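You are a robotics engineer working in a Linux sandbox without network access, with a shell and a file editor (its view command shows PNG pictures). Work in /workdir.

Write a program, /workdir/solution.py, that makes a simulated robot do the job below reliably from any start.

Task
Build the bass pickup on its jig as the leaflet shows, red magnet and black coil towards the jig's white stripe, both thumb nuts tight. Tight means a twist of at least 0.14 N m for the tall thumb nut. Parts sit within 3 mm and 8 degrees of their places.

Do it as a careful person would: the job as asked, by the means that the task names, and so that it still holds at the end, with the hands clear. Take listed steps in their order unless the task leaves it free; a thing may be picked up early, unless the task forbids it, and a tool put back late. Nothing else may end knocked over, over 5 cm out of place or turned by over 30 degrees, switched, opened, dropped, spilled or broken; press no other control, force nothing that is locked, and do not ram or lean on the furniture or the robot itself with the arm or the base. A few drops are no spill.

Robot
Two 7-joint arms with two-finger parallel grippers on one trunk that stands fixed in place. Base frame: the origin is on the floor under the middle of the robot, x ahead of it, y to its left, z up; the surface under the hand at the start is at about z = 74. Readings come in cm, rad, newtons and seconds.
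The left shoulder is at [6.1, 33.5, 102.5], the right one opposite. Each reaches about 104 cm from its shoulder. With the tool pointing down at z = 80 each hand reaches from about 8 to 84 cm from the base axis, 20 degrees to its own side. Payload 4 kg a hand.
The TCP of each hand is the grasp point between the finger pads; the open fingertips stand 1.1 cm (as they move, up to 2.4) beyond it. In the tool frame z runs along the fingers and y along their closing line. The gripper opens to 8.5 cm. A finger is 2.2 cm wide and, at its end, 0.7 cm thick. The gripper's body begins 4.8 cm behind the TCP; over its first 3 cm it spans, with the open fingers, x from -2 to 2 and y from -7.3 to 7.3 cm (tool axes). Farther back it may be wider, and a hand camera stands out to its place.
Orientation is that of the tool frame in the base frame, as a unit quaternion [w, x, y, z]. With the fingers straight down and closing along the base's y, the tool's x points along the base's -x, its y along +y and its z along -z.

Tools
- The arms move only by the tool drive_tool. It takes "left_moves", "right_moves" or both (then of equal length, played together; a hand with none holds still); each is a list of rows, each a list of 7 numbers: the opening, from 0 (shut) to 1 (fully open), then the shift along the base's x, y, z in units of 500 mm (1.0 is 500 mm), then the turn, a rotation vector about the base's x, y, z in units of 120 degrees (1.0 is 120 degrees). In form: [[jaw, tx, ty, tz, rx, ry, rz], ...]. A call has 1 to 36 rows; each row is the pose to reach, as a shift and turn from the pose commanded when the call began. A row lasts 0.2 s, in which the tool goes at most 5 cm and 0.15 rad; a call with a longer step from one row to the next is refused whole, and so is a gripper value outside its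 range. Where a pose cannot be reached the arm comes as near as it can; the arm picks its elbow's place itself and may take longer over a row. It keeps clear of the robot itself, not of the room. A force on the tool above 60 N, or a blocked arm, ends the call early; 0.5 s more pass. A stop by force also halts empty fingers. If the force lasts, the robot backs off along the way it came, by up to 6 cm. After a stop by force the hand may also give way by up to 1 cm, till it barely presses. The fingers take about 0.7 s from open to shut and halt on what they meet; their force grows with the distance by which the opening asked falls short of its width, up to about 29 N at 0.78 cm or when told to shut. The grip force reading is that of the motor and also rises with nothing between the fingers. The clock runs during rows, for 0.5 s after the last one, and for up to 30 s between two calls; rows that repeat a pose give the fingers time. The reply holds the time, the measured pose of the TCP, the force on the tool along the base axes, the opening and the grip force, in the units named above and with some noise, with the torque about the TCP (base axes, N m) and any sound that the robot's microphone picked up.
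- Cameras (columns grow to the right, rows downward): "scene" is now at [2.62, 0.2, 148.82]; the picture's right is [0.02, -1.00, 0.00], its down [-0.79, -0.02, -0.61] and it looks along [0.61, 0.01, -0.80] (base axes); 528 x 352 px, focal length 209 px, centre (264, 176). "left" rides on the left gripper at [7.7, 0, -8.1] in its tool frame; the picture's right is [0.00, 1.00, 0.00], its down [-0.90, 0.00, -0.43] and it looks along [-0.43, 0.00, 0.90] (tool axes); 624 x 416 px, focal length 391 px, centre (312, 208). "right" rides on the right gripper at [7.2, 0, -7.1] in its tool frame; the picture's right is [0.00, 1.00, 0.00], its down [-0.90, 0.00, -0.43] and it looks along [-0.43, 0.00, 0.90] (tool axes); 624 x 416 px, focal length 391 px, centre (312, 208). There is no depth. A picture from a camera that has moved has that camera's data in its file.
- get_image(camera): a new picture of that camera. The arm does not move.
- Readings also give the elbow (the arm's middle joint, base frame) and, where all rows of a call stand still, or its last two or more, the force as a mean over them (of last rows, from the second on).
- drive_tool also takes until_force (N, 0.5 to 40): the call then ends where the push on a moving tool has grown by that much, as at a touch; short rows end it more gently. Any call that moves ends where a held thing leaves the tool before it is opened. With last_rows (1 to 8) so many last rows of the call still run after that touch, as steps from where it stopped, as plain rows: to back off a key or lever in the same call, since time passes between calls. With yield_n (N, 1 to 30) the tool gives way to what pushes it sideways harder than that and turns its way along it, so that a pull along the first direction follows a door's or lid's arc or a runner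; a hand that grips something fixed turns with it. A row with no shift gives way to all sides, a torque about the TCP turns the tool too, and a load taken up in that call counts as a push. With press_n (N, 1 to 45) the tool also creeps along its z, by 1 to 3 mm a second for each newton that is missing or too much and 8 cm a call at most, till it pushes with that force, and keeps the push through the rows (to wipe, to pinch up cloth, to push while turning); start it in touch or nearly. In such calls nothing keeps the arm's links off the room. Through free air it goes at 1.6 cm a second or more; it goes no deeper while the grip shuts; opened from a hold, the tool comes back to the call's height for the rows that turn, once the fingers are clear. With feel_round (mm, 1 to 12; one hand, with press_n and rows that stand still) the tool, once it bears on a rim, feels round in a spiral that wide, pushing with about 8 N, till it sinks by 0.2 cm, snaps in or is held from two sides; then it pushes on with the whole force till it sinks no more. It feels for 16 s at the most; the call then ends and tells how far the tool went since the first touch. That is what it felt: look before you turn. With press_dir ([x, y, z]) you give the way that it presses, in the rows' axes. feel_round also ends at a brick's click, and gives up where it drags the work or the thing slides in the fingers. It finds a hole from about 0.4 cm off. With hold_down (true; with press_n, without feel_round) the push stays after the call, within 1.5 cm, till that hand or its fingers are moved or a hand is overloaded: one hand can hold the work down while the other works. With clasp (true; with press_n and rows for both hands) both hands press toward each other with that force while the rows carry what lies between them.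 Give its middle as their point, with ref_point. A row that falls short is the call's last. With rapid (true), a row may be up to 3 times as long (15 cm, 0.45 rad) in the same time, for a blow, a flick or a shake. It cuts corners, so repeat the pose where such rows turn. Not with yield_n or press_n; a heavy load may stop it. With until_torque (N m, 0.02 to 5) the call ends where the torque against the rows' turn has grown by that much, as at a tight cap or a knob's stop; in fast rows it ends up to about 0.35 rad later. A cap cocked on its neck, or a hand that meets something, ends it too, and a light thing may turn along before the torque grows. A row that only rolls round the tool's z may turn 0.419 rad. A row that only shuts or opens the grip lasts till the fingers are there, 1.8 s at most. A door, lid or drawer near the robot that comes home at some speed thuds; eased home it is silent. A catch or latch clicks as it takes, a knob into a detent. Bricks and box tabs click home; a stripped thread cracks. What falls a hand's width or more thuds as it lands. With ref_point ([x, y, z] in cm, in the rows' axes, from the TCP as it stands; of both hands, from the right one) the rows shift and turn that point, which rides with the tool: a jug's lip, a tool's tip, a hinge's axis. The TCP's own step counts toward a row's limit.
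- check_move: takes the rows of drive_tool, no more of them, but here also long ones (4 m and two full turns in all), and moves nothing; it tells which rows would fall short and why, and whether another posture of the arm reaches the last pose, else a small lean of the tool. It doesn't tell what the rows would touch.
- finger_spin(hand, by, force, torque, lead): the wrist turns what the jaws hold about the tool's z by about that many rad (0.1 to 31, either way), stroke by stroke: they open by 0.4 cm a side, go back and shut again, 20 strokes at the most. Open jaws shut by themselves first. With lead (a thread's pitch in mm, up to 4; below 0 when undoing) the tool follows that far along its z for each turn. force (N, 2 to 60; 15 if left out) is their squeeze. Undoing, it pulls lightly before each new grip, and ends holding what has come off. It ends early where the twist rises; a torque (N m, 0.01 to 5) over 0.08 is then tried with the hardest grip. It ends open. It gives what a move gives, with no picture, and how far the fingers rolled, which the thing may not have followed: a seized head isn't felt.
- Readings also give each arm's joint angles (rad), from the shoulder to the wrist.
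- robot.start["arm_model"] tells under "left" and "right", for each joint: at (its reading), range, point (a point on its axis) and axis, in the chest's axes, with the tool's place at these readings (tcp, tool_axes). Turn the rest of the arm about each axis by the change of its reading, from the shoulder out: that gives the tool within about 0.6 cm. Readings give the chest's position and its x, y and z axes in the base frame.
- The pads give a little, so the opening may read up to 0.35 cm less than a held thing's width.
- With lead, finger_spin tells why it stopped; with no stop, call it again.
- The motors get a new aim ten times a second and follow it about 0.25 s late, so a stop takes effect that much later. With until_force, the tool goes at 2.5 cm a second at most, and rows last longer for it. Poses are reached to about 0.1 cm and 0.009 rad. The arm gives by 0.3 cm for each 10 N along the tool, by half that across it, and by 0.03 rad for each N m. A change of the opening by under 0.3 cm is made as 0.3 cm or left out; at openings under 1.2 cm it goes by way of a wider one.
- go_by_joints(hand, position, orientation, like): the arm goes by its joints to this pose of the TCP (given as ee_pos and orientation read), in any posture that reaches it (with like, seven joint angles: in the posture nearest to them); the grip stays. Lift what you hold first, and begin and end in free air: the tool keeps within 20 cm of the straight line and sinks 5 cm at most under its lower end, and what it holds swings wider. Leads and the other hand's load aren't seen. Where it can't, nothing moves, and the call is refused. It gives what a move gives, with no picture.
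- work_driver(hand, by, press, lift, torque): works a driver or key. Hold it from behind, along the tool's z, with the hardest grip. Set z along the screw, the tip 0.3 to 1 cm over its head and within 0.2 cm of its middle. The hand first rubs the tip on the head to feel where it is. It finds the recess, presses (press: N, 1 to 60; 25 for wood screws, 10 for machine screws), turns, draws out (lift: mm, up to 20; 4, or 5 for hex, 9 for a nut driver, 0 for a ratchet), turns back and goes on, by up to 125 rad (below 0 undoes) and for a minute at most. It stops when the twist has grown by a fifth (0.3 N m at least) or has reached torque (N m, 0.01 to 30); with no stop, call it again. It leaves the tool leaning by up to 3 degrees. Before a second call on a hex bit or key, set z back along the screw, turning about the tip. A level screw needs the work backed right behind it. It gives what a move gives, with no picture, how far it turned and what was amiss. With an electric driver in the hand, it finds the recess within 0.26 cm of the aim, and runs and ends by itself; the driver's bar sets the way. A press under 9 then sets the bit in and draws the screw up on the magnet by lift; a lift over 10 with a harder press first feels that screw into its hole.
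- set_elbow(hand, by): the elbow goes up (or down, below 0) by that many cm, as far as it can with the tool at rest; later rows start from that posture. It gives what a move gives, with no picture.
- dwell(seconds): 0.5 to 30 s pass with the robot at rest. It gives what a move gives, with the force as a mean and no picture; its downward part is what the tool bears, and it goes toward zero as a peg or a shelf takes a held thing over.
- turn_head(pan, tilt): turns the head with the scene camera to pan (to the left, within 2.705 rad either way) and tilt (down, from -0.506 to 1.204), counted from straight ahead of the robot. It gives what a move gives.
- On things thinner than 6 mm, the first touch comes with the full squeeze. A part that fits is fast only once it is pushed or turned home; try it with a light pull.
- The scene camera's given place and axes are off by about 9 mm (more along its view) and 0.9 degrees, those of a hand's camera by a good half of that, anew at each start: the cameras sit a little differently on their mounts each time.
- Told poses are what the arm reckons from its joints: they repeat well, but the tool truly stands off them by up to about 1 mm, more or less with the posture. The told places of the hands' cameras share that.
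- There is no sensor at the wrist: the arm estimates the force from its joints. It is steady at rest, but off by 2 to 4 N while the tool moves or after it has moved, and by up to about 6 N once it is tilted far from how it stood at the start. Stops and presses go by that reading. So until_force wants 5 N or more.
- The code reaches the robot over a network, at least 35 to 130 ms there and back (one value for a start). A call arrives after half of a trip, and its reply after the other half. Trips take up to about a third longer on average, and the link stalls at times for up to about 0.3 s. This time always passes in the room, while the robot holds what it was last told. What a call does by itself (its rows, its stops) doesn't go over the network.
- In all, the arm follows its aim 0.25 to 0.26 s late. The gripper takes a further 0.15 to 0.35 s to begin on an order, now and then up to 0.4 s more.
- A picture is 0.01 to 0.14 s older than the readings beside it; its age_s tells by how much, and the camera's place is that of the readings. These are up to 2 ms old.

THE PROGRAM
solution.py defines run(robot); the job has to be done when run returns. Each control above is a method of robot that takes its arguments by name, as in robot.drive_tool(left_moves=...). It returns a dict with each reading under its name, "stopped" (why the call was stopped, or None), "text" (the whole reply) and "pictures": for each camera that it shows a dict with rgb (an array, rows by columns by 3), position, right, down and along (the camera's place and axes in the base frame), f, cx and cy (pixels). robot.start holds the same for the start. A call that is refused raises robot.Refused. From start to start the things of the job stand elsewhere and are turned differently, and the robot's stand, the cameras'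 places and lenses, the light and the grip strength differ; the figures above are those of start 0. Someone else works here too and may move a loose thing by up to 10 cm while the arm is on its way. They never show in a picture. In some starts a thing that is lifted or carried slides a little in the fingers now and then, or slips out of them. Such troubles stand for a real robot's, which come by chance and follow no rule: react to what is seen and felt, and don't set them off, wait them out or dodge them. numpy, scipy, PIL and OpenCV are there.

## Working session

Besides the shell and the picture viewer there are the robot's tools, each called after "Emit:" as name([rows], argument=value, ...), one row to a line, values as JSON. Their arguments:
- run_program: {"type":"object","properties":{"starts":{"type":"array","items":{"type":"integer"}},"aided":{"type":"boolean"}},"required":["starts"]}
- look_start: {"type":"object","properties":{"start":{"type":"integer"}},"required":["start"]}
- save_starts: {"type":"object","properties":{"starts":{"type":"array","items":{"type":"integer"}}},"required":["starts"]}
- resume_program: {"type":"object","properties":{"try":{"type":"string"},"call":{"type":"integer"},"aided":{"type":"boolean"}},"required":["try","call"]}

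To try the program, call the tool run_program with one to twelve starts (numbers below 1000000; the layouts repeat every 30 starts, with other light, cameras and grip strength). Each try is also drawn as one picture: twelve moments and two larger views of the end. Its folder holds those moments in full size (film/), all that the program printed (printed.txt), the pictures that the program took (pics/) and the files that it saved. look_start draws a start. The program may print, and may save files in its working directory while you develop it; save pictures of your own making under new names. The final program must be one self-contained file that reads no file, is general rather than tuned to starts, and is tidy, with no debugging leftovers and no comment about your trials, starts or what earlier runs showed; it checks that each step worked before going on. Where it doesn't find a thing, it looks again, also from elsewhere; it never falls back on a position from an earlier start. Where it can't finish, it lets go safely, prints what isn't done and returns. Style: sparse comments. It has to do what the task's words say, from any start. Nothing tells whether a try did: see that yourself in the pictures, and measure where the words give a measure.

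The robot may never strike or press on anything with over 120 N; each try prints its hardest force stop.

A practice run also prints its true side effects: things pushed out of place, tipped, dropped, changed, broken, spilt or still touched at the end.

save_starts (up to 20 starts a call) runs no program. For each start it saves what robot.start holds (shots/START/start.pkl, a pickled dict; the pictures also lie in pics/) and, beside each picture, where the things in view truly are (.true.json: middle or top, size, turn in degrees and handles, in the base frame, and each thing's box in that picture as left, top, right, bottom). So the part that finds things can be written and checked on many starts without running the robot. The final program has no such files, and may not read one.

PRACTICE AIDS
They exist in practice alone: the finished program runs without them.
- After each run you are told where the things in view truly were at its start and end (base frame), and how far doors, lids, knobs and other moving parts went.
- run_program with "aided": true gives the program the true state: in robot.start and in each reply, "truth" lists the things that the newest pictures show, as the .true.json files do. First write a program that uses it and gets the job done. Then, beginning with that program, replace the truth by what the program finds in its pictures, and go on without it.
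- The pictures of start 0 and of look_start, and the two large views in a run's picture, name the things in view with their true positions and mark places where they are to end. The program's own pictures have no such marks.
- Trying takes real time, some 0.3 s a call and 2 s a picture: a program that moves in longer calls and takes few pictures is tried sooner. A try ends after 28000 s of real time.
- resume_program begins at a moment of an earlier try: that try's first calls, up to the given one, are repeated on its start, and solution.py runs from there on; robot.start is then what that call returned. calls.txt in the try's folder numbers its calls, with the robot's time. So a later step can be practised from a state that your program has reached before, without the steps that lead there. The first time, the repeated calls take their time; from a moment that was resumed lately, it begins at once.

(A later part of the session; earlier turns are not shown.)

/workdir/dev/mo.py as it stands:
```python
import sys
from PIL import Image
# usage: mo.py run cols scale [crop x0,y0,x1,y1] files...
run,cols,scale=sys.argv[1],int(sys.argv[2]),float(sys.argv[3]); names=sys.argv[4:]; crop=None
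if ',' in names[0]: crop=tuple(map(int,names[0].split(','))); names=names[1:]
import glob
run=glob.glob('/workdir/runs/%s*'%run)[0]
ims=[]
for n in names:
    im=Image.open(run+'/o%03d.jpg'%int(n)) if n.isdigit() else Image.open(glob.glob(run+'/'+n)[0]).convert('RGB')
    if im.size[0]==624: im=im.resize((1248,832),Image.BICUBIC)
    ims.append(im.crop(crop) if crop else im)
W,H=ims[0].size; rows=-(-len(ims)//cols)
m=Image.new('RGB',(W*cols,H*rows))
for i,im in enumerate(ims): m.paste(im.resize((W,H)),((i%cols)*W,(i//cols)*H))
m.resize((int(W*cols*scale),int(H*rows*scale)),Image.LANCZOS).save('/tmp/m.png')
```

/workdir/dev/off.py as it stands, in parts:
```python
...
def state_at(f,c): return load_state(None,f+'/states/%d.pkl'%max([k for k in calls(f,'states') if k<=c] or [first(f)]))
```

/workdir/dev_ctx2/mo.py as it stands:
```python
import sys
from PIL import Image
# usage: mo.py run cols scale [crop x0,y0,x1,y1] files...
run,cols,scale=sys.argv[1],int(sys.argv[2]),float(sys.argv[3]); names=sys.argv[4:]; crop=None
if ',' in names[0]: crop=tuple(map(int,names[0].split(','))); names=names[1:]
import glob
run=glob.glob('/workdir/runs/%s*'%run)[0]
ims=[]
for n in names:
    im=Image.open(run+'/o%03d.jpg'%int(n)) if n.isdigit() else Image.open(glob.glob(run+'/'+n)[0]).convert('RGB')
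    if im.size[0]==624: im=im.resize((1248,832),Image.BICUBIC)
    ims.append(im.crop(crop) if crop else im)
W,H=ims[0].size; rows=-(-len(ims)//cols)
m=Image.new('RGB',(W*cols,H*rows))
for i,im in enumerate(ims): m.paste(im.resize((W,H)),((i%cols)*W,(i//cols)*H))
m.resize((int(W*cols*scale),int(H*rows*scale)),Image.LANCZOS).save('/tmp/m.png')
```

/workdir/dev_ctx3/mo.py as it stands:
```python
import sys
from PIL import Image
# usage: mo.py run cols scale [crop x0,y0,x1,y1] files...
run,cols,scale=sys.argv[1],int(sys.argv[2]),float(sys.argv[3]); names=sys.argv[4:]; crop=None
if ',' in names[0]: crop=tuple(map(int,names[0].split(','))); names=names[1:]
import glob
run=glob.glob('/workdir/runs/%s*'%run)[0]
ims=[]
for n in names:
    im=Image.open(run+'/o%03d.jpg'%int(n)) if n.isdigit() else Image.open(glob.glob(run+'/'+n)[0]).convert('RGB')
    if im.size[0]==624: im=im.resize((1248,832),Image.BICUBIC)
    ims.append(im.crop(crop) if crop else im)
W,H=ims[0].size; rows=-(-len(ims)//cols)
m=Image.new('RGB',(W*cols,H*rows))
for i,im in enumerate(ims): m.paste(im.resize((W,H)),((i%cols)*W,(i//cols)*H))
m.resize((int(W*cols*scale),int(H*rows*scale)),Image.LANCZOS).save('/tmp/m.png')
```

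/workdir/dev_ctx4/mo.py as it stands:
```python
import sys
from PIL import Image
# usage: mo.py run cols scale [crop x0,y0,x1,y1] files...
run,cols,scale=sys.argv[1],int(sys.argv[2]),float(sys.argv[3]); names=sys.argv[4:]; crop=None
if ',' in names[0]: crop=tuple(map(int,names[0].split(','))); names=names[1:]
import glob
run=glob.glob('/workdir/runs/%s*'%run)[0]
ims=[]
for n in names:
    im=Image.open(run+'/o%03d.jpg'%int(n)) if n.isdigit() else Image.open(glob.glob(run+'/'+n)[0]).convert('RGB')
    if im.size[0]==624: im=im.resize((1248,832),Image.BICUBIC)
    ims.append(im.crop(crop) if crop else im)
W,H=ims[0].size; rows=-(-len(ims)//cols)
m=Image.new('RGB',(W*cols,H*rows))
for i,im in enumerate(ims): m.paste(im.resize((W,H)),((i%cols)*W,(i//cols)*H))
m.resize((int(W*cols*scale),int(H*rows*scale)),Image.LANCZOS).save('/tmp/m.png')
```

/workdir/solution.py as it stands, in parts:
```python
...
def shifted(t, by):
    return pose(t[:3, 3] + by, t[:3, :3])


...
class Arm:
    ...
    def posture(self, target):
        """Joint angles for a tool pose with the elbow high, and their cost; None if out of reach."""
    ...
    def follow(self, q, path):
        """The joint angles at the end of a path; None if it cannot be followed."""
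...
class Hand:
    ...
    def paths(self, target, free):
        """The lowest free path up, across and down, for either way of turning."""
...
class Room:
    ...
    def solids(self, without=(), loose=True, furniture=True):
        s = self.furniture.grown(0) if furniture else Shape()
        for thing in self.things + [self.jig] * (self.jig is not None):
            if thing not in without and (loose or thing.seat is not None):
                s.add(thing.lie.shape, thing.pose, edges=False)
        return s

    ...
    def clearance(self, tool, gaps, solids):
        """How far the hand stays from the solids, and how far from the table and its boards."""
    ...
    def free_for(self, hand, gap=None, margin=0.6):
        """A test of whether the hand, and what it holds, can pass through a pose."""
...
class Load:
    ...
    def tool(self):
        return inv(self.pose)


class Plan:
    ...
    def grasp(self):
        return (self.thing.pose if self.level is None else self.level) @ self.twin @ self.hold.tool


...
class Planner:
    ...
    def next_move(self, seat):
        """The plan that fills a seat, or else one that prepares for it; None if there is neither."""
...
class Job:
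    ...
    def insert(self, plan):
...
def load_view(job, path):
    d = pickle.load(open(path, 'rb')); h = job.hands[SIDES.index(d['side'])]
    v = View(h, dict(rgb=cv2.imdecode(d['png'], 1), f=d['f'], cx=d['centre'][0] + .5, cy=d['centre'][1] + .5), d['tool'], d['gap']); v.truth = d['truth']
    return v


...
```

```bash
cd /workdir; sed -n 205,232p runs/026_start77/log.txt | cut -c1-230; python3 dev/mo.py 026_start77 3 0.5 90 91 92 93 94 97; cat dev/p2_fit.py
```

```text
c295 error [-0.03 -0.03 0.07|0.003 0.001 0.003] 
c296 descent False 0.47 0.40 [ 0.03 -0.03 -0.01  0.   -0.01] [0.20 -1.40 -1.20] 
c302 sits pole piece 0.62 1.31 [ 0.01 -0.05  0.04] 0.04 0.04 0.00 jig 0.71 [-0.04 -0.   -0.05] 
c302 check True  T[[[60.40 -8.90 77.60] -3.00 0]] <o078=c300> <o079=c302>
c302 PLAN cover [74.45 24.9  74.77] seat left 0.56 0.00 5.00 6.80 0.00 
c307 inspect cover [0.22] 0.16 [-0.16 -0.13 0.03|0.002 -0.006 0.022] []  T[[[74.40 24.90 76.30] 86.00 8]] <o080=c305> <o081=c307>
the cover is not where it was seen; looking again
c316 board [63.46 18.04 73.97] 0.65 1.91 
c316 board [ 64.77 -28.64  73.97] 0.00 0.00 
c316 sits cover 0.00 0.00 [-0.  0. -0.] -0.00 -0.00 0.00 jig 0.88 [ 0.   -0.01  0.01] 
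c316 candidate cover 0 0.36 0.42 [74.71 26.86 74.69] 
c316 candidate cover 0 0.36 0.36 [74.71 26.87 74.69] 
c316 looked again [74.45 24.9  74.98] [0 0 0 0 0 0 0 0]  <o082=c311> <o083=c314> <o084=c316>
c316 PLAN cover [74.71 26.87 74.69] seat left 0.77 0.00 5.00 6.80 0.00 
c320 inspect cover [0.09] 0.04 [-0.37 -0.15 0.09|0.001 -0.001 0.013] []  T[[[74.40 24.90 76.30] 86.00 8]] <o085=c318> <o086=c320>
the cover is not where it was seen; looking again
c328 board [63.46 18.04 73.97] 0.63 1.78 
c328 board [ 64.77 -28.64  73.97] 0.00 0.00 
c328 sits cover 0.00 0.00 [0. 0. 0.] 0.00 0.00 0.00 jig 0.00 [0. 0. 0.] 
c328 candidate cover 0 0.34 0.44 [74.71 26.87 74.69] 
c328 candidate cover 0 0.34 0.44 [74.71 26.87 74.69] 
c328 candidate cover 0 0.34 0.44 [74.71 26.87 74.69] 
c328 candidate cover 0 0.30 0.36 [74.5  28.59 74.45] 
c328 candidate cover 0 0.30 0.36 [74.52 28.61 74.47] 
c328 candidate cover 0 0.30 0.36 [74.53 28.61 74.48] 
c328 looked again [74.71 26.87 74.98] [0 1 0 0 0 0 0 0]  <o087=c323> <o088=c326> <o089=c328>
c340 candidate cover 0 0.46 0.42 [74.09 22.93 74.86] 
c340 PLAN cover [74.09 22.93 74.86] aside left 4.57 0.00 5.20 7.00 0.00 


# ---------------------------------------------------------------- fitting shapes to pictures

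class View:
    """One picture of a hand's camera. The camera's mount belongs to the hand and is refined there."""

    def __init__(self, hand, picture, tool, gap):
        self.hand, self.tool, self.gap = hand, tool, gap
        self.rgb = np.ascontiguousarray(picture["rgb"])
        self.f, self.centre = picture["f"], np.array([picture["cx"], picture["cy"]]) - 0.5
        self.size = np.array(self.rgb.shape[1::-1])
        self.fingers = fingers(gap)
        self._slopes = self._open = None
        sample = cv2.blur(self.rgb, (4, 4))[:300:4, ::4].reshape(-1, 3) + 3.0
        self.sample = sample[np.abs(sample[:, 1] - 130) < 80]

    def light(self):
        """The brightness of the table."""
        greys = self.sample[np.abs(np.diff(np.log(self.sample / self.hand.grey))).max(1) < 0.09]
        return np.median(greys[:, 1]) if len(greys) > 500 else self.hand.grey[1]

    @property
    def camera(self):
        return self.tool @ self.hand.mount

    def pixels(self, points):
        c = apply(inv(self.camera), points)
        return self.f * c[..., :2] / np.maximum(c[..., 2:], 0.1) + self.centre

    def rays(self, pixels):
        p = (np.asarray(pixels, float) - self.centre) / self.f
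        return np.concatenate([p, np.ones_like(p[..., :1])], -1) @ self.camera[:3, :3].T

    def on_plane(self, pixels, z):
        eye, rays = self.camera[:3, 3], self.rays(pixels)
        return eye + rays * (z - eye[2]) / np.minimum(rays[..., 2:], -1e-3)

    def shows(self, points, margin=4, grow=0.08):
        uv = self.pixels(points)
        inside = ((uv > margin) & (uv < self.size - 1 - margin)).all(1)
        local, eye = apply(inv(self.tool), points), self.hand.mount[:3, 3]
        return inside & ~self.fingers.hides(local, eye, grow)

    def redraw(self, points, blur=0.0):
        """The colours at a grid of points, and as a fourth channel whether they are in sight."""
        if self._open is None:
            self._open = np.full(self.rgb.shape[:2], 255, np.uint8)
            for length, width, low, high, at in finger_boxes(self.gap):
                corners = itertools.product(at[0] + np.array([-0.5, 0.5]) * (length + 0.2),
                                            at[1] + np.array([-0.5, 0.5]) * (width + 0.2), (low, high + 0.1))
                hull = cv2.convexHull(self.pixels(apply(self.tool, list(corners))).astype(np.int32))
                cv2.fillConvexPoly(self._open, hull, 0)
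        image = np.dstack([self.rgb, self._open]).astype(np.float32)
        if blur > 0.3:
            image = cv2.GaussianBlur(image, (0, 0), blur)
        return cv2.remap(image, self.pixels(points).astype(np.float32), None, cv2.INTER_LINEAR)

    def tones(self, rgb):
        """Brightness, redness and yellowness against the table."""
        level = np.log((rgb[..., :3] + 3) / self.hand.grey)
        level = np.where(rgb[..., :3] > 248, level.max(-1, keepdims=True), level)
        return rgb[..., 1] / self.light, level[..., 0] - level[..., 1], level[..., 1] - level[..., 2]

    def slopes(self):
        if self._slopes is None:
            image = cv2.GaussianBlur(self.rgb.astype(np.float32), (0, 0), 0.6)
            light = cv2.GaussianBlur(image.max(2), (0, 0), 3)[..., None] + 40
            self._slopes = [(cv2.Scharr(image, -1, *d) / (32 * light)).astype(np.float16) for d in ((1, 0), (0, 1))]
        return self._slopes

    def profile(self, uv, normal, reach):
        """The strength of edges that cross each normal, at whole pixels within reach."""
        steps = np.arange(-reach - 1, reach + 2)
        at = uv[:, None] + steps[:, None] * normal[:, None]
        low = np.maximum(at.min((0, 1)).astype(int) - 1, 0)
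        high = np.maximum(at.max((0, 1)).astype(int) + 3, low + 2)
        at = (at - low).astype(np.float32)
        gx, gy = (cv2.remap(g[low[1]:high[1], low[0]:high[0]].astype(np.float32), at, None, cv2.INTER_LINEAR)
                  for g in self.slopes())
        nx, ny = normal[:, 0, None, None], normal[:, 1, None, None]
        across, along = np.linalg.norm(gx * nx + gy * ny, axis=2), np.linalg.norm(gy * nx - gx * ny, axis=2)
        return across, along


def table_colour(views):
    """The commonest colour in the views."""
    sample = np.vstack([view.sample for view in views])
    hue = np.diff(np.log(sample))
    counts, *bins = np.histogram2d(*hue.T, bins=60, range=[(-0.6, 0.6)] * 2)
    peak = np.unravel_index(ndimage.gaussian_filter(counts, 1.5).argmax(), counts.shape)
    return np.median(sample[np.abs(hue - [edges[k] + 0.01 for edges, k in zip(bins, peak)]).max(1) < 0.06], 0)


def edge_samples(view, shape, t, screen=None):
    """The visible edge points of a shape at pose t, and their normals in the picture."""
    eye = view.camera[:3, 3]
    local_eye = apply(inv(t), eye)
    local, tangents = shape.edges(local_eye)
    points = apply(t, local)
    uv = view.pixels(points)
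    run = (view.pixels(points + 0.01 * tangents @ t[:3, :3].T) - uv) * np.linalg.norm(points - eye, axis=1)[:, None]
    front = ~shape.hides(local, local_eye) & (np.linalg.norm(run, axis=1) > 0.002 * view.f)
    keep = front & view.shows(points)
    if screen is not None and keep.any():
        keep[keep] = ~screen.hides(points[keep], eye, 0.03)
    normal = unit(run[keep])[:, ::-1] * (1, -1)
    return points[keep], uv[keep], normal, keep.sum() / max(front.sum(), 1)


def match_edges(view, uv, normal, sigma):
    """For each sample the offset to its likely edge, and the belief that it has one."""
    reach = int(np.ceil(2.5 * sigma + 1))
    across, along = view.profile(uv, normal, reach)
    a, b, c = across[:, :-2], across[:, 1:-1], across[:, 2:]
    peak = (b > a) & (b >= c)
    offset = np.arange(-reach, reach + 1) + np.where(peak, 0.5 * (a - c) / np.minimum(a - 2 * b + c, -1e-9), 0)
    strength = np.maximum(b - 1.2 * along[:, 1:-1] - 0.008, 0) * peak
    weight = strength / (strength + 0.03) * np.exp(-0.5 * (offset / sigma) ** 2)
    total = weight.sum(1)
    return (weight * offset).sum(1) / (total + 1e-9), total / (total + 0.15), weight.max(1)


def pixel_gradient(view, points, normal):
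    """How each sample moves along its normal, in pixels, as its point moves in the room."""
    camera = view.camera
    c = apply(inv(camera), points)
    g = np.column_stack([normal, -(normal * c[:, :2]).sum(1) / c[:, 2]]) * view.f / c[:, 2:]
    return g @ camera[:3, :3].T


class Fit:
    def __init__(self, t, score, seen, covariance):
        self.pose, self.score, self.seen, self.covariance = t, score, seen, covariance


COARSE, MEDIUM, FINE = (9, 7, 5, 4, 3, 2, 1.5, 1, 1, 0.8), (4, 3, 2, 1.5, 1, 1, 0.8), (2, 1.5, 1, 0.8, 0.8)
LEVEL = (0.5, 0.5, 0.005, 0.0005, 0.0005, 0.05)


def fit(shape, start, views, doubt, sigmas=MEDIUM, screen=None, prior=None):
    """Moves a shape till its edges lie on those of the views.

    doubt holds the six standard deviations of the prior pose (or is its 6 x 6 covariance).
    """
    t, prior = start, start if prior is None else prior
    stiffness = np.linalg.inv(doubt) if np.ndim(doubt) == 2 else np.diag(1 / np.square(doubt))
    for sigma in (*sigmas, None):
        h, g = stiffness.copy(), stiffness @ difference(prior, t)
        quality, seen = [], 0.0
        for view in views:
            points, uv, normal, share = edge_samples(view, shape, t, screen)
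            if len(points) < 4:
                continue
            offset, belief, best = match_edges(view, uv, normal, sigma or 1.0)
            gradient = pixel_gradient(view, points, normal)
            jacobian = np.hstack([gradient, np.cross(points - t[:3, 3], gradient)])
            weight = belief / (0.8 + 0.5 * (sigma or 1.0)) ** 2
            h += jacobian.T @ (jacobian * weight[:, None])
            g += jacobian.T @ (weight * offset)
            quality.append(best)
            seen += share
        if sigma:
            t = nudged(t, np.linalg.solve(h, g))
    return Fit(t, np.concatenate(quality).mean() if quality else 0.0, seen, np.linalg.inv(h))
```

View /tmp/m.png

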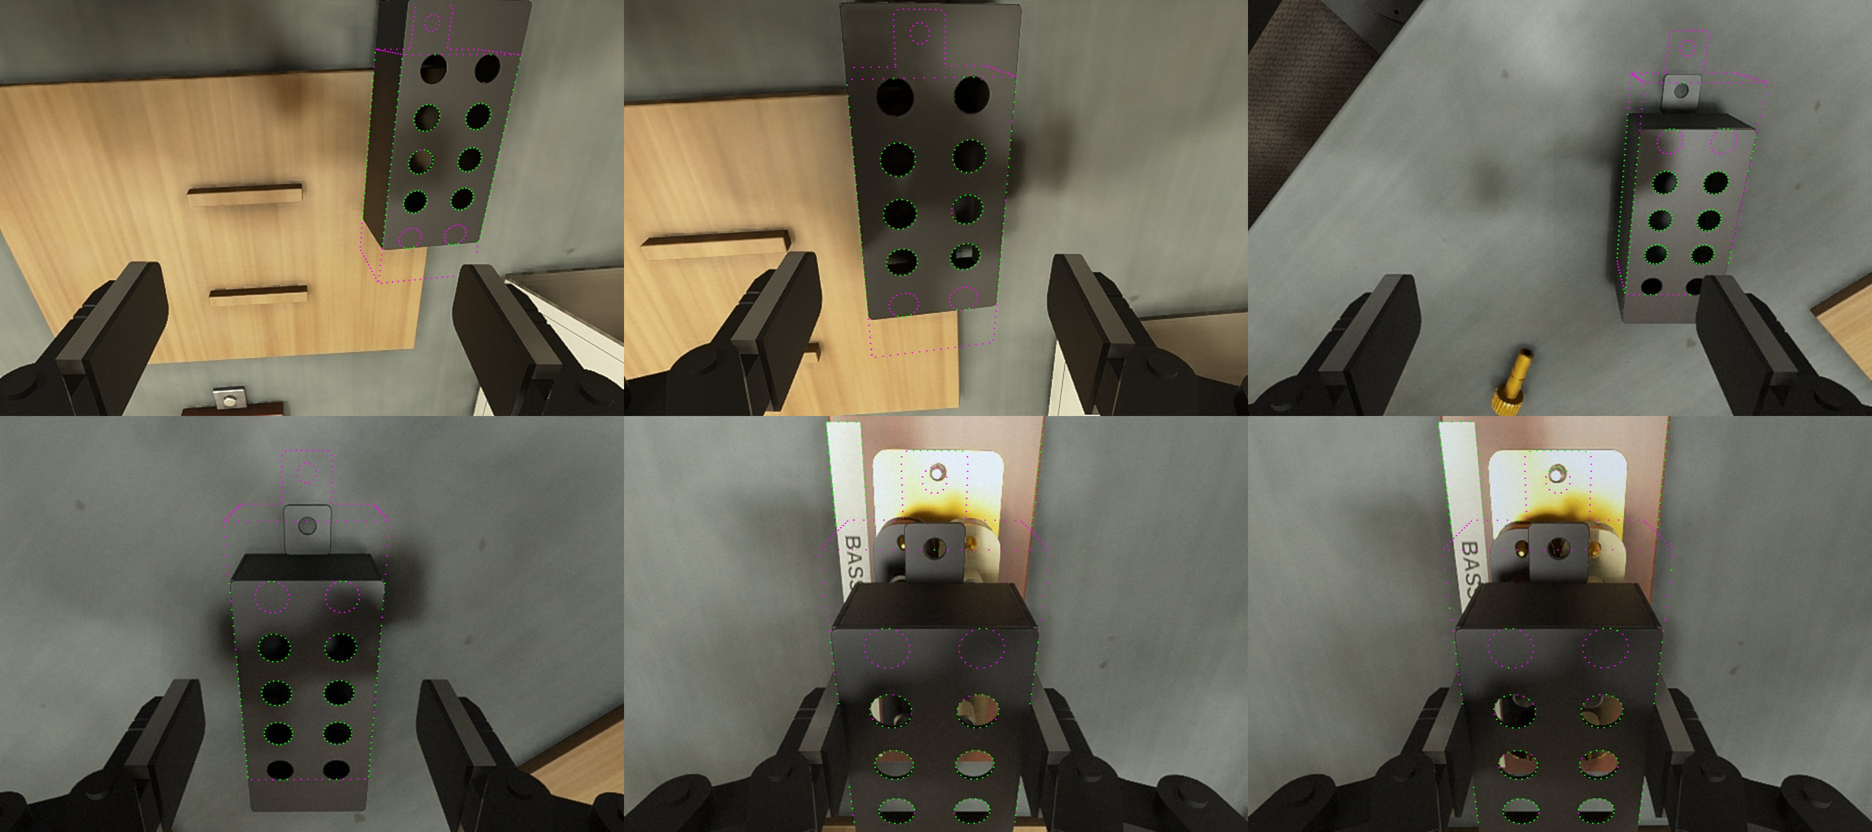

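```bash
cd /workdir; python3 dev/mo.py 026_start77 3 0.5 80 81 82 83 84 86
```

```text
(no output)
```

View /tmp/m.png

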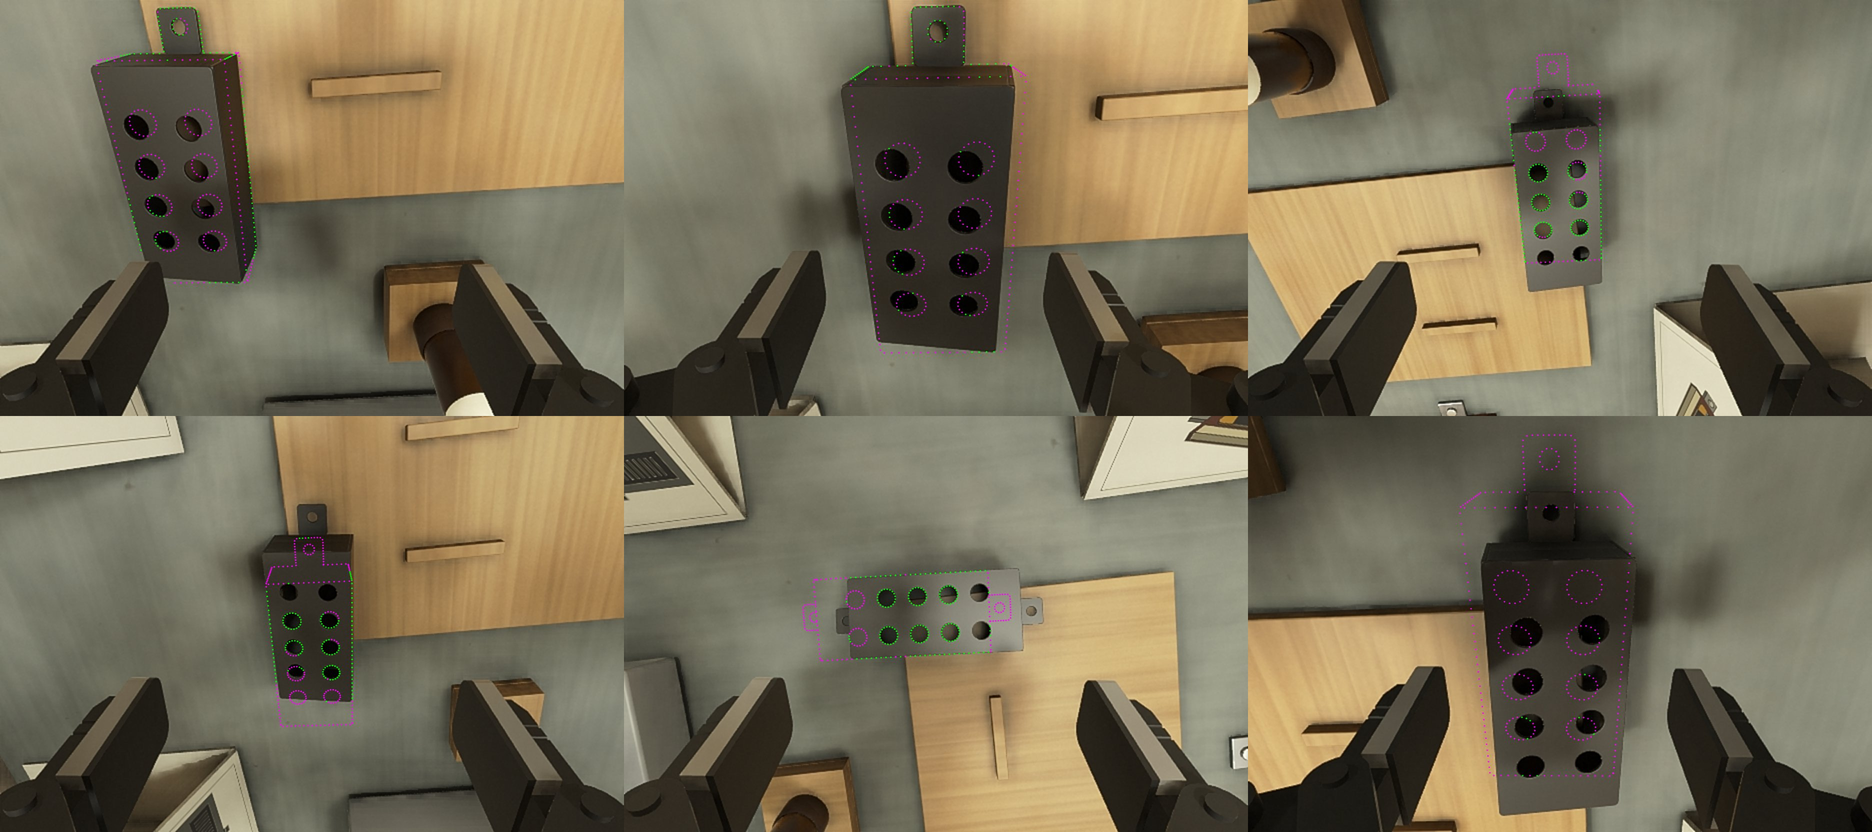

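```bash
cd /workdir; grep -n "finds no way" -B6 runs/026_start69/log.txt | head -40 | cut -c1-220; echo ======; grep -n "no room" -B3 runs/026_start80/log.txt | head -30 | cut -c1-220; echo =====; grep -n "turn \|slip\|gauge\|held\|set down" runs/026_start61/log.txt | head -40 | cut -c1-200
```

```text
265-c395 sits thumb nut 0.65 2.00 [0.03 0.07 0.03] 0.03 0.04 0.00 jig 0.71 [ 0.01 -0.01 -0.  ] 
266-c395 check True  T[[[61.60 0.40 78.40] 93.00 0]] <o103=c393> <o104=c395>
267-c395 PLAN thumb nut [ 48.23 -44.65  74.02] turn right 3.14 -38.00 1.96 3.76 0.00 
268-c395 via clearing right False None [-6.86 -43.28 -4.05|-0.000 -0.734 -1.487] 
269-c397 swing 
270-c400 via clearing right False None [-4.22 -4.22 -4.62|0.001 -0.000 -0.000] 
271:the right arm finds no way to [ 46. -43.  80.]; looking again
272-c409 board [63.05 16.57 73.97] 0.00 0.00 
273-c409 board [ 63.55 -27.49  73.97] 0.84 1.02 
274-c409 looked again [ 48.23 -44.65  74.98] [0 0 0 0 0 0 0 0]  <o105=c405> <o106=c407> <o107=c409>
275-c409 PLAN thumb nut [ 48.25 -44.69  73.99] turn right 3.63 -38.00 1.96 3.76 0.00 
276-c409 via clearing right False None [4.18 5.50 -6.88|-0.151 -0.279 -0.503] 
277-c413 via clearing right False None [-4.24 -4.30 -4.49|-0.001 -0.003 0.002] 
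278:the right arm finds no way to [ 46. -43.  80.]; looking again
279-c422 board [63.05 16.57 73.97] 0.00 0.00 
280-c422 board [ 63.55 -27.49  73.97] 0.82 1.02 
281-c422 looked again [ 48.25 -44.69  74.98] [0 0 0 0 0 0 0 0]  <o108=c418> <o109=c420> <o110=c422>
282-c422 PLAN thumb nut [ 48.26 -44.68  73.99] turn right 4.43 -38.00 1.96 3.76 0.00 
283-c422 via clearing right False None [4.20 5.60 -6.89|-0.157 -0.283 -0.506] 
284-c426 via clearing right False None [-4.21 -4.19 -4.43|-0.003 -0.001 -0.003] 
285:the right arm finds no way to [ 46. -43.  80.]; looking again
286-c435 board [63.05 16.57 73.97] 0.00 0.00 
287-c435 board [ 63.55 -27.49  73.97] 0.82 1.03 
288-c435 looked again [ 48.26 -44.68  74.98] [0 0 0 0 0 0 0 0]  <o111=c431> <o112=c433> <o113=c435>
289-c435 PLAN thumb nut [ 48.26 -44.67  73.98] turn right 5.54 -38.00 1.96 3.76 0.00 
290-c435 via clearing right False None [4.08 5.51 -6.85|-0.155 -0.277 -0.495] 
291-c439 via clearing right False None [-4.21 -4.30 -4.50|-0.002 -0.003 0.001] 
292:the right arm finds no way to [ 46. -43.  80.]; looking again
293-c448 board [63.05 16.57 73.97] 0.00 0.00 
294-c448 board [ 63.55 -27.49  73.97] 0.82 0.99 
295-c448 looked again [ 48.26 -44.67  74.98] [0 0 0 0 0 0 0 0]  <o114=c444> <o115=c446> <o116=c448>
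296-c448 PLAN thumb nut [ 48.26 -44.69  73.99] turn right 6.34 -38.00 1.96 3.76 0.00 
297-c448 via clearing right False None [4.13 5.51 -6.91|-0.156 -0.283 -0.496] 
298-c452 via clearing right False None [-4.17 -4.27 -4.50|0.002 -0.005 0.002] 
299:the right arm finds no way to [ 46. -43.  80.]; looking again
--
301-c461 board [ 63.55 -27.49  73.97] 0.84 1.02 
302-c461 looked again [ 48.26 -44.69  74.98] [0 0 0 0 0 0 0 0]  <o117=c457> <o118=c459> <o119=c461>
303-c461 PLAN thumb nut [ 48.27 -44.7   73.99] turn right 6.83 -38.00 1.96 3.76 0.00 
304-c461 via clearing right False None [4.13 5.60 -6.91|-0.157 -0.278 -0.501] 
======
45-c72 sits base plate 0.82 1.86 [0.   0.02 0.04] 0.02 0.06 0.00 jig 0.70 [ 0.   -0.02  0.03] 
46-c72 check True  T[[[56.60 -6.00 76.80] 90.00 0]] <o006=c70> <o007=c72>
47-c72 PLAN red magnet [64.04 34.01 73.98] seat left 1.94 0.00 1.08 2.88 0.00 
48:there is no room over the red magnet; looking again
--
50-c83 board [ 58.82 -26.84  73.97] 0.00 0.00 
51-c83 looked again [64.04 34.01 74.98] [0 0 0 0 0 0 0 0]  <o008=c79> <o009=c81> <o010=c83>
52-c83 PLAN red magnet [64.09 33.96 73.98] seat left 2.79 0.00 1.08 2.88 0.00 
53:there is no room over the red magnet; looking again
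--
55-c93 board [ 58.82 -26.84  73.97] 0.00 0.00 
56-c93 looked again [64.09 33.96 74.98] [0 0 0 0 0 0 0 0]  <o011=c89> <o012=c91> <o013=c93>
57-c93 PLAN red magnet [64.08 33.96 73.99] seat left 3.60 0.00 1.08 2.88 0.00 
58:there is no room over the red magnet; looking again
--
60-c103 board [ 58.82 -26.84  73.97] 0.00 0.00 
61-c103 looked again [64.08 33.96 74.98] [0 0 0 0 0 0 0 0]  <o014=c99> <o015=c101> <o016=c103>
62-c103 PLAN red magnet [64.07 33.96 73.97] seat left 4.41 0.00 1.08 2.88 0.00 
63:there is no room over the red magnet; looking again
--
65-c113 board [ 58.82 -26.84  73.97] 0.00 0.00 
66-c113 looked again [64.07 33.96 74.98] [0 0 0 0 0 0 0 0]  <o017=c109> <o018=c111> <o019=c113>
67-c113 PLAN red magnet [64.07 33.97 73.97] seat left 5.17 0.00 1.08 2.88 0.00 
68:there is no room over the red magnet; looking again
--
70-c123 board [ 58.82 -26.84  73.97] 0.00 0.00 
71-c123 looked again [64.07 33.97 74.98] [0 0 0 0 0 0 0 0]  <o020=c119> <o021=c121> <o022=c123>
72-c123 PLAN red magnet [64.06 33.95 73.99] seat left 6.03 0.00 1.08 2.88 0.00 
73:there is no room over the red magnet; looking again
--
=====
54:c87 gauged [0.99 0.99 0.99 0.99] 
55:c89 PLAN red magnet [63.62 22.24 74.08] turn left 3.84 10.00 7.40 8.50 0.00 
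62:c101 held  <o012=c101>
63:c103 set down False [-0.04 0.01 0.02|-0.001 -0.002 0.004] [-1.10 -0.70 -2.60] 
68:c116 gauged [1.08 1.08 1.08 1.08] 
69:c118 slip stopped in row 6 (right hand): the held thing left the tool; the commanded pose is now the measured one 0.00 [39.6  -6.74 82.96] 
70:the red magnet slipped out of the fingers; looking again
80:c135 gauged [1.11 1.11 1.08 1.08] 
94:c157 gauged [1.11 1.11 1.08 1.08] 
241:c360 slip stopped in row 10 (right hand): the held thing left the tool; the commanded pose is now the measured one 2.19 [47.51  4.34 82.73] 
242:the cover slipped out of the fingers; looking again
272:c397 PLAN thumb nut [ 39.21 -13.96  73.96] turn right 0.70 -44.00 1.96 3.76 0.00 
279:c409 held  <o108=c409>
280:c411 set down False [0.02 -0.05 -0.04|-0.001 0.001 -0.004] [1.60 -1.20 3.70] 
285:c420 slip stopped in row 6 (right hand): the held thing left the tool; the commanded pose is now the measured one 0.00 [ 44.09 -15.99  81.91] 
286:the thumb nut slipped out of the fingers; looking again
294:c427 PLAN thumb nut [ 43.5  -14.18  73.95] turn right 0.78 -44.00 1.96 3.76 0.00 
299:c437 held  <o116=c437>
300:c439 set down True [0.05 0.05 -0.24|0.004 0.000 0.000] [-0.50 -1.10 2.40] 
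319:c465 PLAN thumb nut [47.15 -5.83 73.97] turn left 1.01 -44.00 1.96 3.76 0.00 
324:c475 held  <o128=c475>
325:c477 set down False [0.01 -0.03 -0.09|0.004 0.003 0.000] [0.30 3.80 5.00] 
330:c487 slip stopped in row 5 (right hand): the held thing left the tool; the commanded pose is now the measured one 0.00 [44.14 -5.86 81.87] 
331:the thumb nut slipped out of the fingers; looking again
```

```bash
cd /workdir; cat dev/p1_geom.py | sed -n 1,218p; sed -n 100,143p dev/p3_models.py
```

```text
"""Builds the bass pickup on its jig. Lengths are in cm, poses are 4 x 4 matrices."""
import bisect
import collections
import contextlib
import functools
import itertools
import re

import cv2
import numpy as np
from scipy import fft, ndimage, optimize
from scipy.spatial.transform import Rotation

X, Y, Z = np.eye(3)
SIDES = ("left", "right")


def log(*words, **more):
    pass


# ---------------------------------------------------------------- geometry

def unit(v):
    v = np.asarray(v, float)
    return v / (np.linalg.norm(v, axis=-1, keepdims=True) + 1e-12)


def turn(vector):
    return cv2.Rodrigues(np.asarray(vector, float))[0]


def turn_of(rotation):
    return Rotation.from_matrix(rotation[:3, :3]).as_rotvec()


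def pose(position=(0, 0, 0), rotation=None):
    t = np.eye(4)
    t[:3, 3] = position
    if rotation is not None:
        t[:3, :3] = rotation
    return t


def flat(x, y, z, yaw=0.0):
    return pose((x, y, z), turn(yaw * Z))


def inv(t):
    return pose(-t[:3, :3].T @ t[:3, 3], t[:3, :3].T)


def apply(t, points):
    return np.asarray(points, float) @ t[:3, :3].T + t[:3, 3]


def shifted(t, by):
    return pose(t[:3, 3] + by, t[:3, :3])


def nudged(t, step):
    """The pose moved by step[:3] and turned about its own origin by step[3:]."""
    return pose(t[:3, 3] + step[:3], turn(step[3:]) @ t[:3, :3])


def difference(a, b):
    """The step that takes b to a."""
    return np.r_[a[:3, 3] - b[:3, 3], turn_of(a[:3, :3] @ b[:3, :3].T)]


def yaw_of(t):
    return np.arctan2(t[1, 0], t[0, 0])


def wrap(angle, period=2 * np.pi):
    return (angle + period / 2) % period - period / 2


def angle_between(a, b):
    return np.arccos(np.clip(unit(a) @ unit(b), -1, 1))


def frame(z_axis, x_hint):
    z = unit(z_axis)
    y = unit(np.cross(z, x_hint))
    return np.column_stack([np.cross(y, z), y, z])


def spread(length, step):
    count = max(1, int(length / step + 0.513))
    return (np.arange(count) + 0.5) / count


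def outline(length, width, radius, step):
    """Points round a rectangle with rounded corners, and their tangents."""
    points, tangents = [], []
    half = np.array([length / 2 - radius, width / 2 - radius, 0])
    for k, sign in enumerate([(1, 1, 0), (-1, 1, 0), (-1, -1, 0), (1, -1, 0)]):
        corner = half * sign
        if radius > 0.1:
            for a in (k + spread(max(radius * np.pi / 2, 2 * step), step)) * np.pi / 2:
                points.append(corner + radius * np.array([np.cos(a), np.sin(a), 0]))
                tangents.append([-np.sin(a), np.cos(a), 0])
        out, along = (Y, -X, -Y, X)[k], (-X, -Y, X, Y)[k]
        run = 2 * half[k % 2]
        if run > 0.05:
            for s in spread(run, step):
                points.append(corner + radius * out + s * run * along)
                tangents.append(along)
    return np.array(points), np.array(tangents, float)


class Shape:
    """A rigid thing: the edges that a camera sees, and convex solids."""

    def __init__(self, step=0.3):
        self.step = step
        self.points, self.tangents = np.zeros((0, 3)), np.zeros((0, 3))
        self.rods = []
        self.solids = []

    def edge(self, points, tangents):
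        self.points = np.vstack([self.points, points])
        self.tangents = np.vstack([self.tangents, np.broadcast_to(tangents, np.shape(points))])
        return self

    def line(self, a, b):
        a, b = np.array(a, float), np.array(b, float)
        return self.edge(a + spread(np.linalg.norm(b - a), self.step)[:, None] * (b - a), unit(b - a))

    def rim(self, length, width, radius, z, at=(0, 0)):
        points, tangents = outline(length, width, radius, self.step * (0.6 if length < 2.5 else 1))
        return self.edge(points + (*at, z), tangents)

    def ring(self, diameter, z, at=(0, 0)):
        return self.rim(diameter, diameter, diameter / 2, z, at)

    def solid(self, length, width, radius, low, high, at=(0, 0)):
        a = np.arange(0, 16, 1 if radius > 0.3 else 2 if radius > 0.1 else 4) * np.pi / 8
        normals = np.column_stack([np.cos(a), np.sin(a), 0 * a])
        reach = np.abs(normals) @ (length / 2 - radius, width / 2 - radius, 0) + radius + normals @ (*at, 0)
        centre = np.array([*at, (low + high) / 2])
        self.solids.append((np.vstack([normals, Z, -Z]), np.r_[reach, high, -low], centre,
                            np.linalg.norm([length, width, high - low]) / 2))
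        return self

    def block(self, length, width, radius, low, high, at=(0, 0)):
        self.solid(length, width, radius, low, high, at)
        self.rim(length, width, radius, low, at).rim(length, width, radius, high, at)
        if radius <= 0.1 and high - low > 0.5:
            for sx, sy in itertools.product((-0.5, 0.5), repeat=2):
                x, y = at[0] + sx * length, at[1] + sy * width
                self.line((x, y, low), (x, y, high))
        return self

    def rod(self, diameter, low, high, at=(0, 0)):
        heights = low + (high - low) * spread(high - low, self.step * 0.6)
        self.rods.append((flat(*at, 0), diameter / 2, heights))
        return self.solid(diameter, diameter, diameter / 2, low, high, at)

    def add(self, other, t, edges=True):
        r = t[:3, :3]
        if edges:
            self.edge(apply(t, other.points), other.tangents @ r.T)
            self.rods += [(t @ place, radius, heights) for place, radius, heights in other.rods]
        self.solids += [(n @ r.T, d + n @ r.T @ t[:3, 3], apply(t, c), size) for n, d, c, size in other.solids]
        return self

    def grown(self, by):
        s = Shape()
        s.solids = [(normals, reach + by, centre, size + max(by, 0)) for normals, reach, centre, size in self.solids]
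        return s

    def edges(self, eye):
        """Edge points and tangents, with the outlines that rods have from this eye."""
        points, tangents = [self.points], [self.tangents]
        for place, radius, heights in self.rods:
            e = apply(inv(place), eye)
            half = np.arccos(min(1.0, radius / (np.hypot(e[0], e[1]) + 1e-9)))
            for a in np.arctan2(e[1], e[0]) + np.array([-half, half]):
                points.append(apply(place, heights[:, None] * Z + radius * np.array([np.cos(a), np.sin(a), 0])))
                tangents.append(np.tile(place[:3, 2], (len(heights), 1)))
        return np.vstack(points), np.vstack(tangents)

    def hides(self, points, eye, grow=-0.025):
        """Which of the points lie behind a solid, seen from the eye."""
        hidden = np.zeros(len(points), bool)
        rays = eye - points
        ways = unit(rays)
        for normals, reach, centre, size in self.solids:
            near = np.flatnonzero(np.linalg.norm(np.cross(ways, eye - centre), axis=1) < size + abs(grow))
            if not len(near):
                continue
            room, rate = reach + grow - points[near] @ normals.T, rays[near] @ normals.T
            s = room / np.where(np.abs(rate) < 1e-9, 1e-9, rate)
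            enter = np.where(rate <= -1e-9, s, 0).max(1).clip(0)
            leave = np.where(rate > -1e-9, s, 1).min(1).clip(None, 1)
            hidden[near] |= enter < leave
        return hidden

    def heights(self, points, floor):
        """The top of the solids over each point, or the floor."""
        best = np.full(len(points), float(floor))
        for normals, reach, _, _ in self.solids:
            room, up = reach - points[:, :2] @ normals[:, :2].T, normals[:, 2] > 1e-3
            top = (room[:, up] / normals[up, 2]).min(1)
            best = np.where((top[:, None] * normals[:, 2] < room + 0.005).all(1), np.maximum(best, top), best)
        return best

    def distance(self, points, within=3.0):
        """How far each point is from the solids, below 0 inside them."""
        best = np.full(len(points), within)
        middle = points.mean(0)
        radius = np.linalg.norm(points - middle, axis=1).max()
        for normals, reach, centre, size in self.solids:
            if np.linalg.norm(centre - middle) < radius + size + within:
                best = np.minimum(best, (points @ normals.T - reach).max(1))
        return best
    """Length, width, low, high and middle of the boxes that make up the fingers, in the tool's frame."""
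    end, boxes = tip(gap), []
    for k in (-1, 1):
        boxes += [(2.2, 0.7, end - 3.8, end, (0, k * (gap / 2 + 0.35))),
                  (1.6, 0.6, end - 3.8, end - 0.6, (0, k * (gap / 2 + 1.0))),
                  (3.0, 1.5, end - 7, end - 3.5, (0, k * (gap / 2 + 0.7))),
                  (3.2, 2.2, end - 7, end - 4.1, (0, k * (gap / 2 + 2.3)))]
    return boxes


BODY_BOXES = [(4, 14.6, -8.5, -4.8, (0, 0)), (7.8, 8.4, -10.5, -8.2, (0, 0)), (7.8, 7.8, -21, -10.2, (0, 0)),
              (9.4, 9.4, -34, -21, (0, 0)), (2.4, 4.2, -12, -8.2, (-4.4, 0)), (6.8, 4.6, -12.5, -7.6, (7.0, 0)),
              (5, 10, -17.2, -13.5, (6, 0))]


def boxes_shape(boxes):
    s = Shape()
    for length, width, low, high, at in boxes:
        s.solid(length, width, 0, low, high, at)
    return s


def fingers(gap):
    return boxes_shape(finger_boxes(gap))


def boxes_skin(boxes, step):
    """Points on the faces of boxes."""
    skin = []
    for length, width, low, high, at in boxes:
        size = np.array([length, width, high - low])
        axes = [np.linspace(-0.5, 0.5, int(np.ceil(s / step)) + 1) for s in size]
        grid = np.stack(np.meshgrid(*axes), -1).reshape(-1, 3)
        skin.append(grid[np.abs(grid).max(1) > 0.499] * size + (*at, (low + high) / 2))
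    return np.vstack(skin)


@functools.lru_cache(maxsize=None)
def hand_skin(gap):
    """Points on the hand, and the room that each of them wants."""
    boxes = finger_boxes(gap)
    parts = [(boxes_skin(boxes[0:2] + boxes[4:6], 0.35), 0.0), (boxes_skin(boxes[2:4] + boxes[6:8], 0.8), 0.4),
             (boxes_skin(BODY_BOXES, 1.4), 0.7)]
    return np.vstack([points for points, _ in parts]), np.concatenate([np.full(len(p), room) for p, room in parts])
```

```bash
cd /workdir; sed -n 395,402p runs/026_start69/calls.txt | cut -c1-400; cat > /tmp/t1.py <<'E'
import sys; sys.path.insert(0,'/workdir/dev')
from sim import *
import solution
P=solution._print
f='/workdir/runs/026_start69'
job=state_at(f,395); room=job.room
seat=[s for s in job.seats if s.thing is None][0]
p=job.planner.next_move(seat); h=p.hand
P(p.cost,h.side,p.grasp[:3,3],p.grasp[:3,2],p.grasp[:3,0],h.arm.posture(p.grasp), h.arm.shoulder)
v=load_view(job,f+'/views/400.pkl'); P(v.tool[:3,3])
for t in (v.tool, shifted(p.grasp,3.5*Z), shifted(p.grasp,5*Z)):
    P(h.arm.posture(t), room.free_for(h,p.opening)(t))
h.tool=v.tool; h.joints=h.arm.posture(v.tool)[0]
tg=shifted(p.grasp,3.5*Z)
for path in h.paths(tg,room.free_for(h,p.opening)):
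    P(len(path),h.arm.follow(h.joints,path))
P(h.arm.limits)
f='/workdir/runs/026_start80'
job=state_at(f,72); room=job.room
seat=[s for s in job.seats if s.thing is None][0]
p=job.planner.next_move(seat); h=p.hand
P(p.cost,h.side,p.grasp[:3,3],p.grasp[:3,2],p.grasp[:3,0],p.opening)
for z in (0,1,2,3.5,5,8): P(z,room.clearance(shifted(p.grasp,z*Z),[p.opening],room.solids()),room.clearance(shifted(p.grasp,z*Z),[p.opening],room.solids([p.thing])))
E
OMP_NUM_THREADS=1 timeout 300 python3 /tmp/t1.py
```

```text
395 757.6 s get_image
396 761.0 s drive_tool
397 763.8 s drive_tool
398 772.1 s go_by_joints
399 774.6 s drive_tool
400 774.7 s get_image
401 776.7 s drive_tool
402 778.6 s drive_tool
3.142917345216368 right [ 46.43 -42.9   76.79] [ 0.44 -0.43 -0.79] [ 0.57 -0.55  0.62] (array([-0.55,  1.13, -1.  ,  2.42,  2.04,  1.45, -2.7 ]), np.float64(1.9014825101288193)) [  6.37 -33.39 102.48]
[ 50.65 -38.68  84.91]
(array([ 0.24,  0.52,  0.  ,  2.27,  1.64,  0.54, -2.55]), np.float64(0.41099887663120216)) True
(array([-0.25,  0.72, -0.5 ,  2.43,  2.02,  0.91, -2.84]), np.float64(1.5865081302018662)) True
(array([-0.25,  0.66, -0.5 ,  2.42,  1.97,  0.87, -2.78]), np.float64(1.5432797731128611)) True
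3 None
49 None
[[-3.05  3.05]
 [-2.2   2.2 ]
 [-3.05  3.05]
 [ 0.03  2.53]
 [-3.05  3.05]
 [-2.04  2.04]
 [-3.05  3.05]]
1.9435975847284384 left [65.23 36.04 76.81] [-0.  0. -1.] [-0.5  -0.86 -0.  ] 2.88
0 (np.float64(0.27616617055069814), np.float64(0.4792646859892784)) (np.float64(0.27616617055069814), np.float64(0.4792646859892784))
1 (np.float64(0.2763654219191338), np.float64(1.4792646859892784)) (np.float64(0.2763654219191338), np.float64(1.4792646859892784))
2 (np.float64(0.2765646732875837), 2.0) (np.float64(0.2765646732875837), 2.0)
3.5 (np.float64(0.4710828498739901), 2.0) (np.float64(0.4710828498739901), 2.0)
5 (np.float64(0.4710828498739901), 2.0) (np.float64(0.4710828498739901), 2.0)
8 (np.float64(0.4710828498739901), 2.0) (np.float64(0.4710828498739901), 2.0)
```

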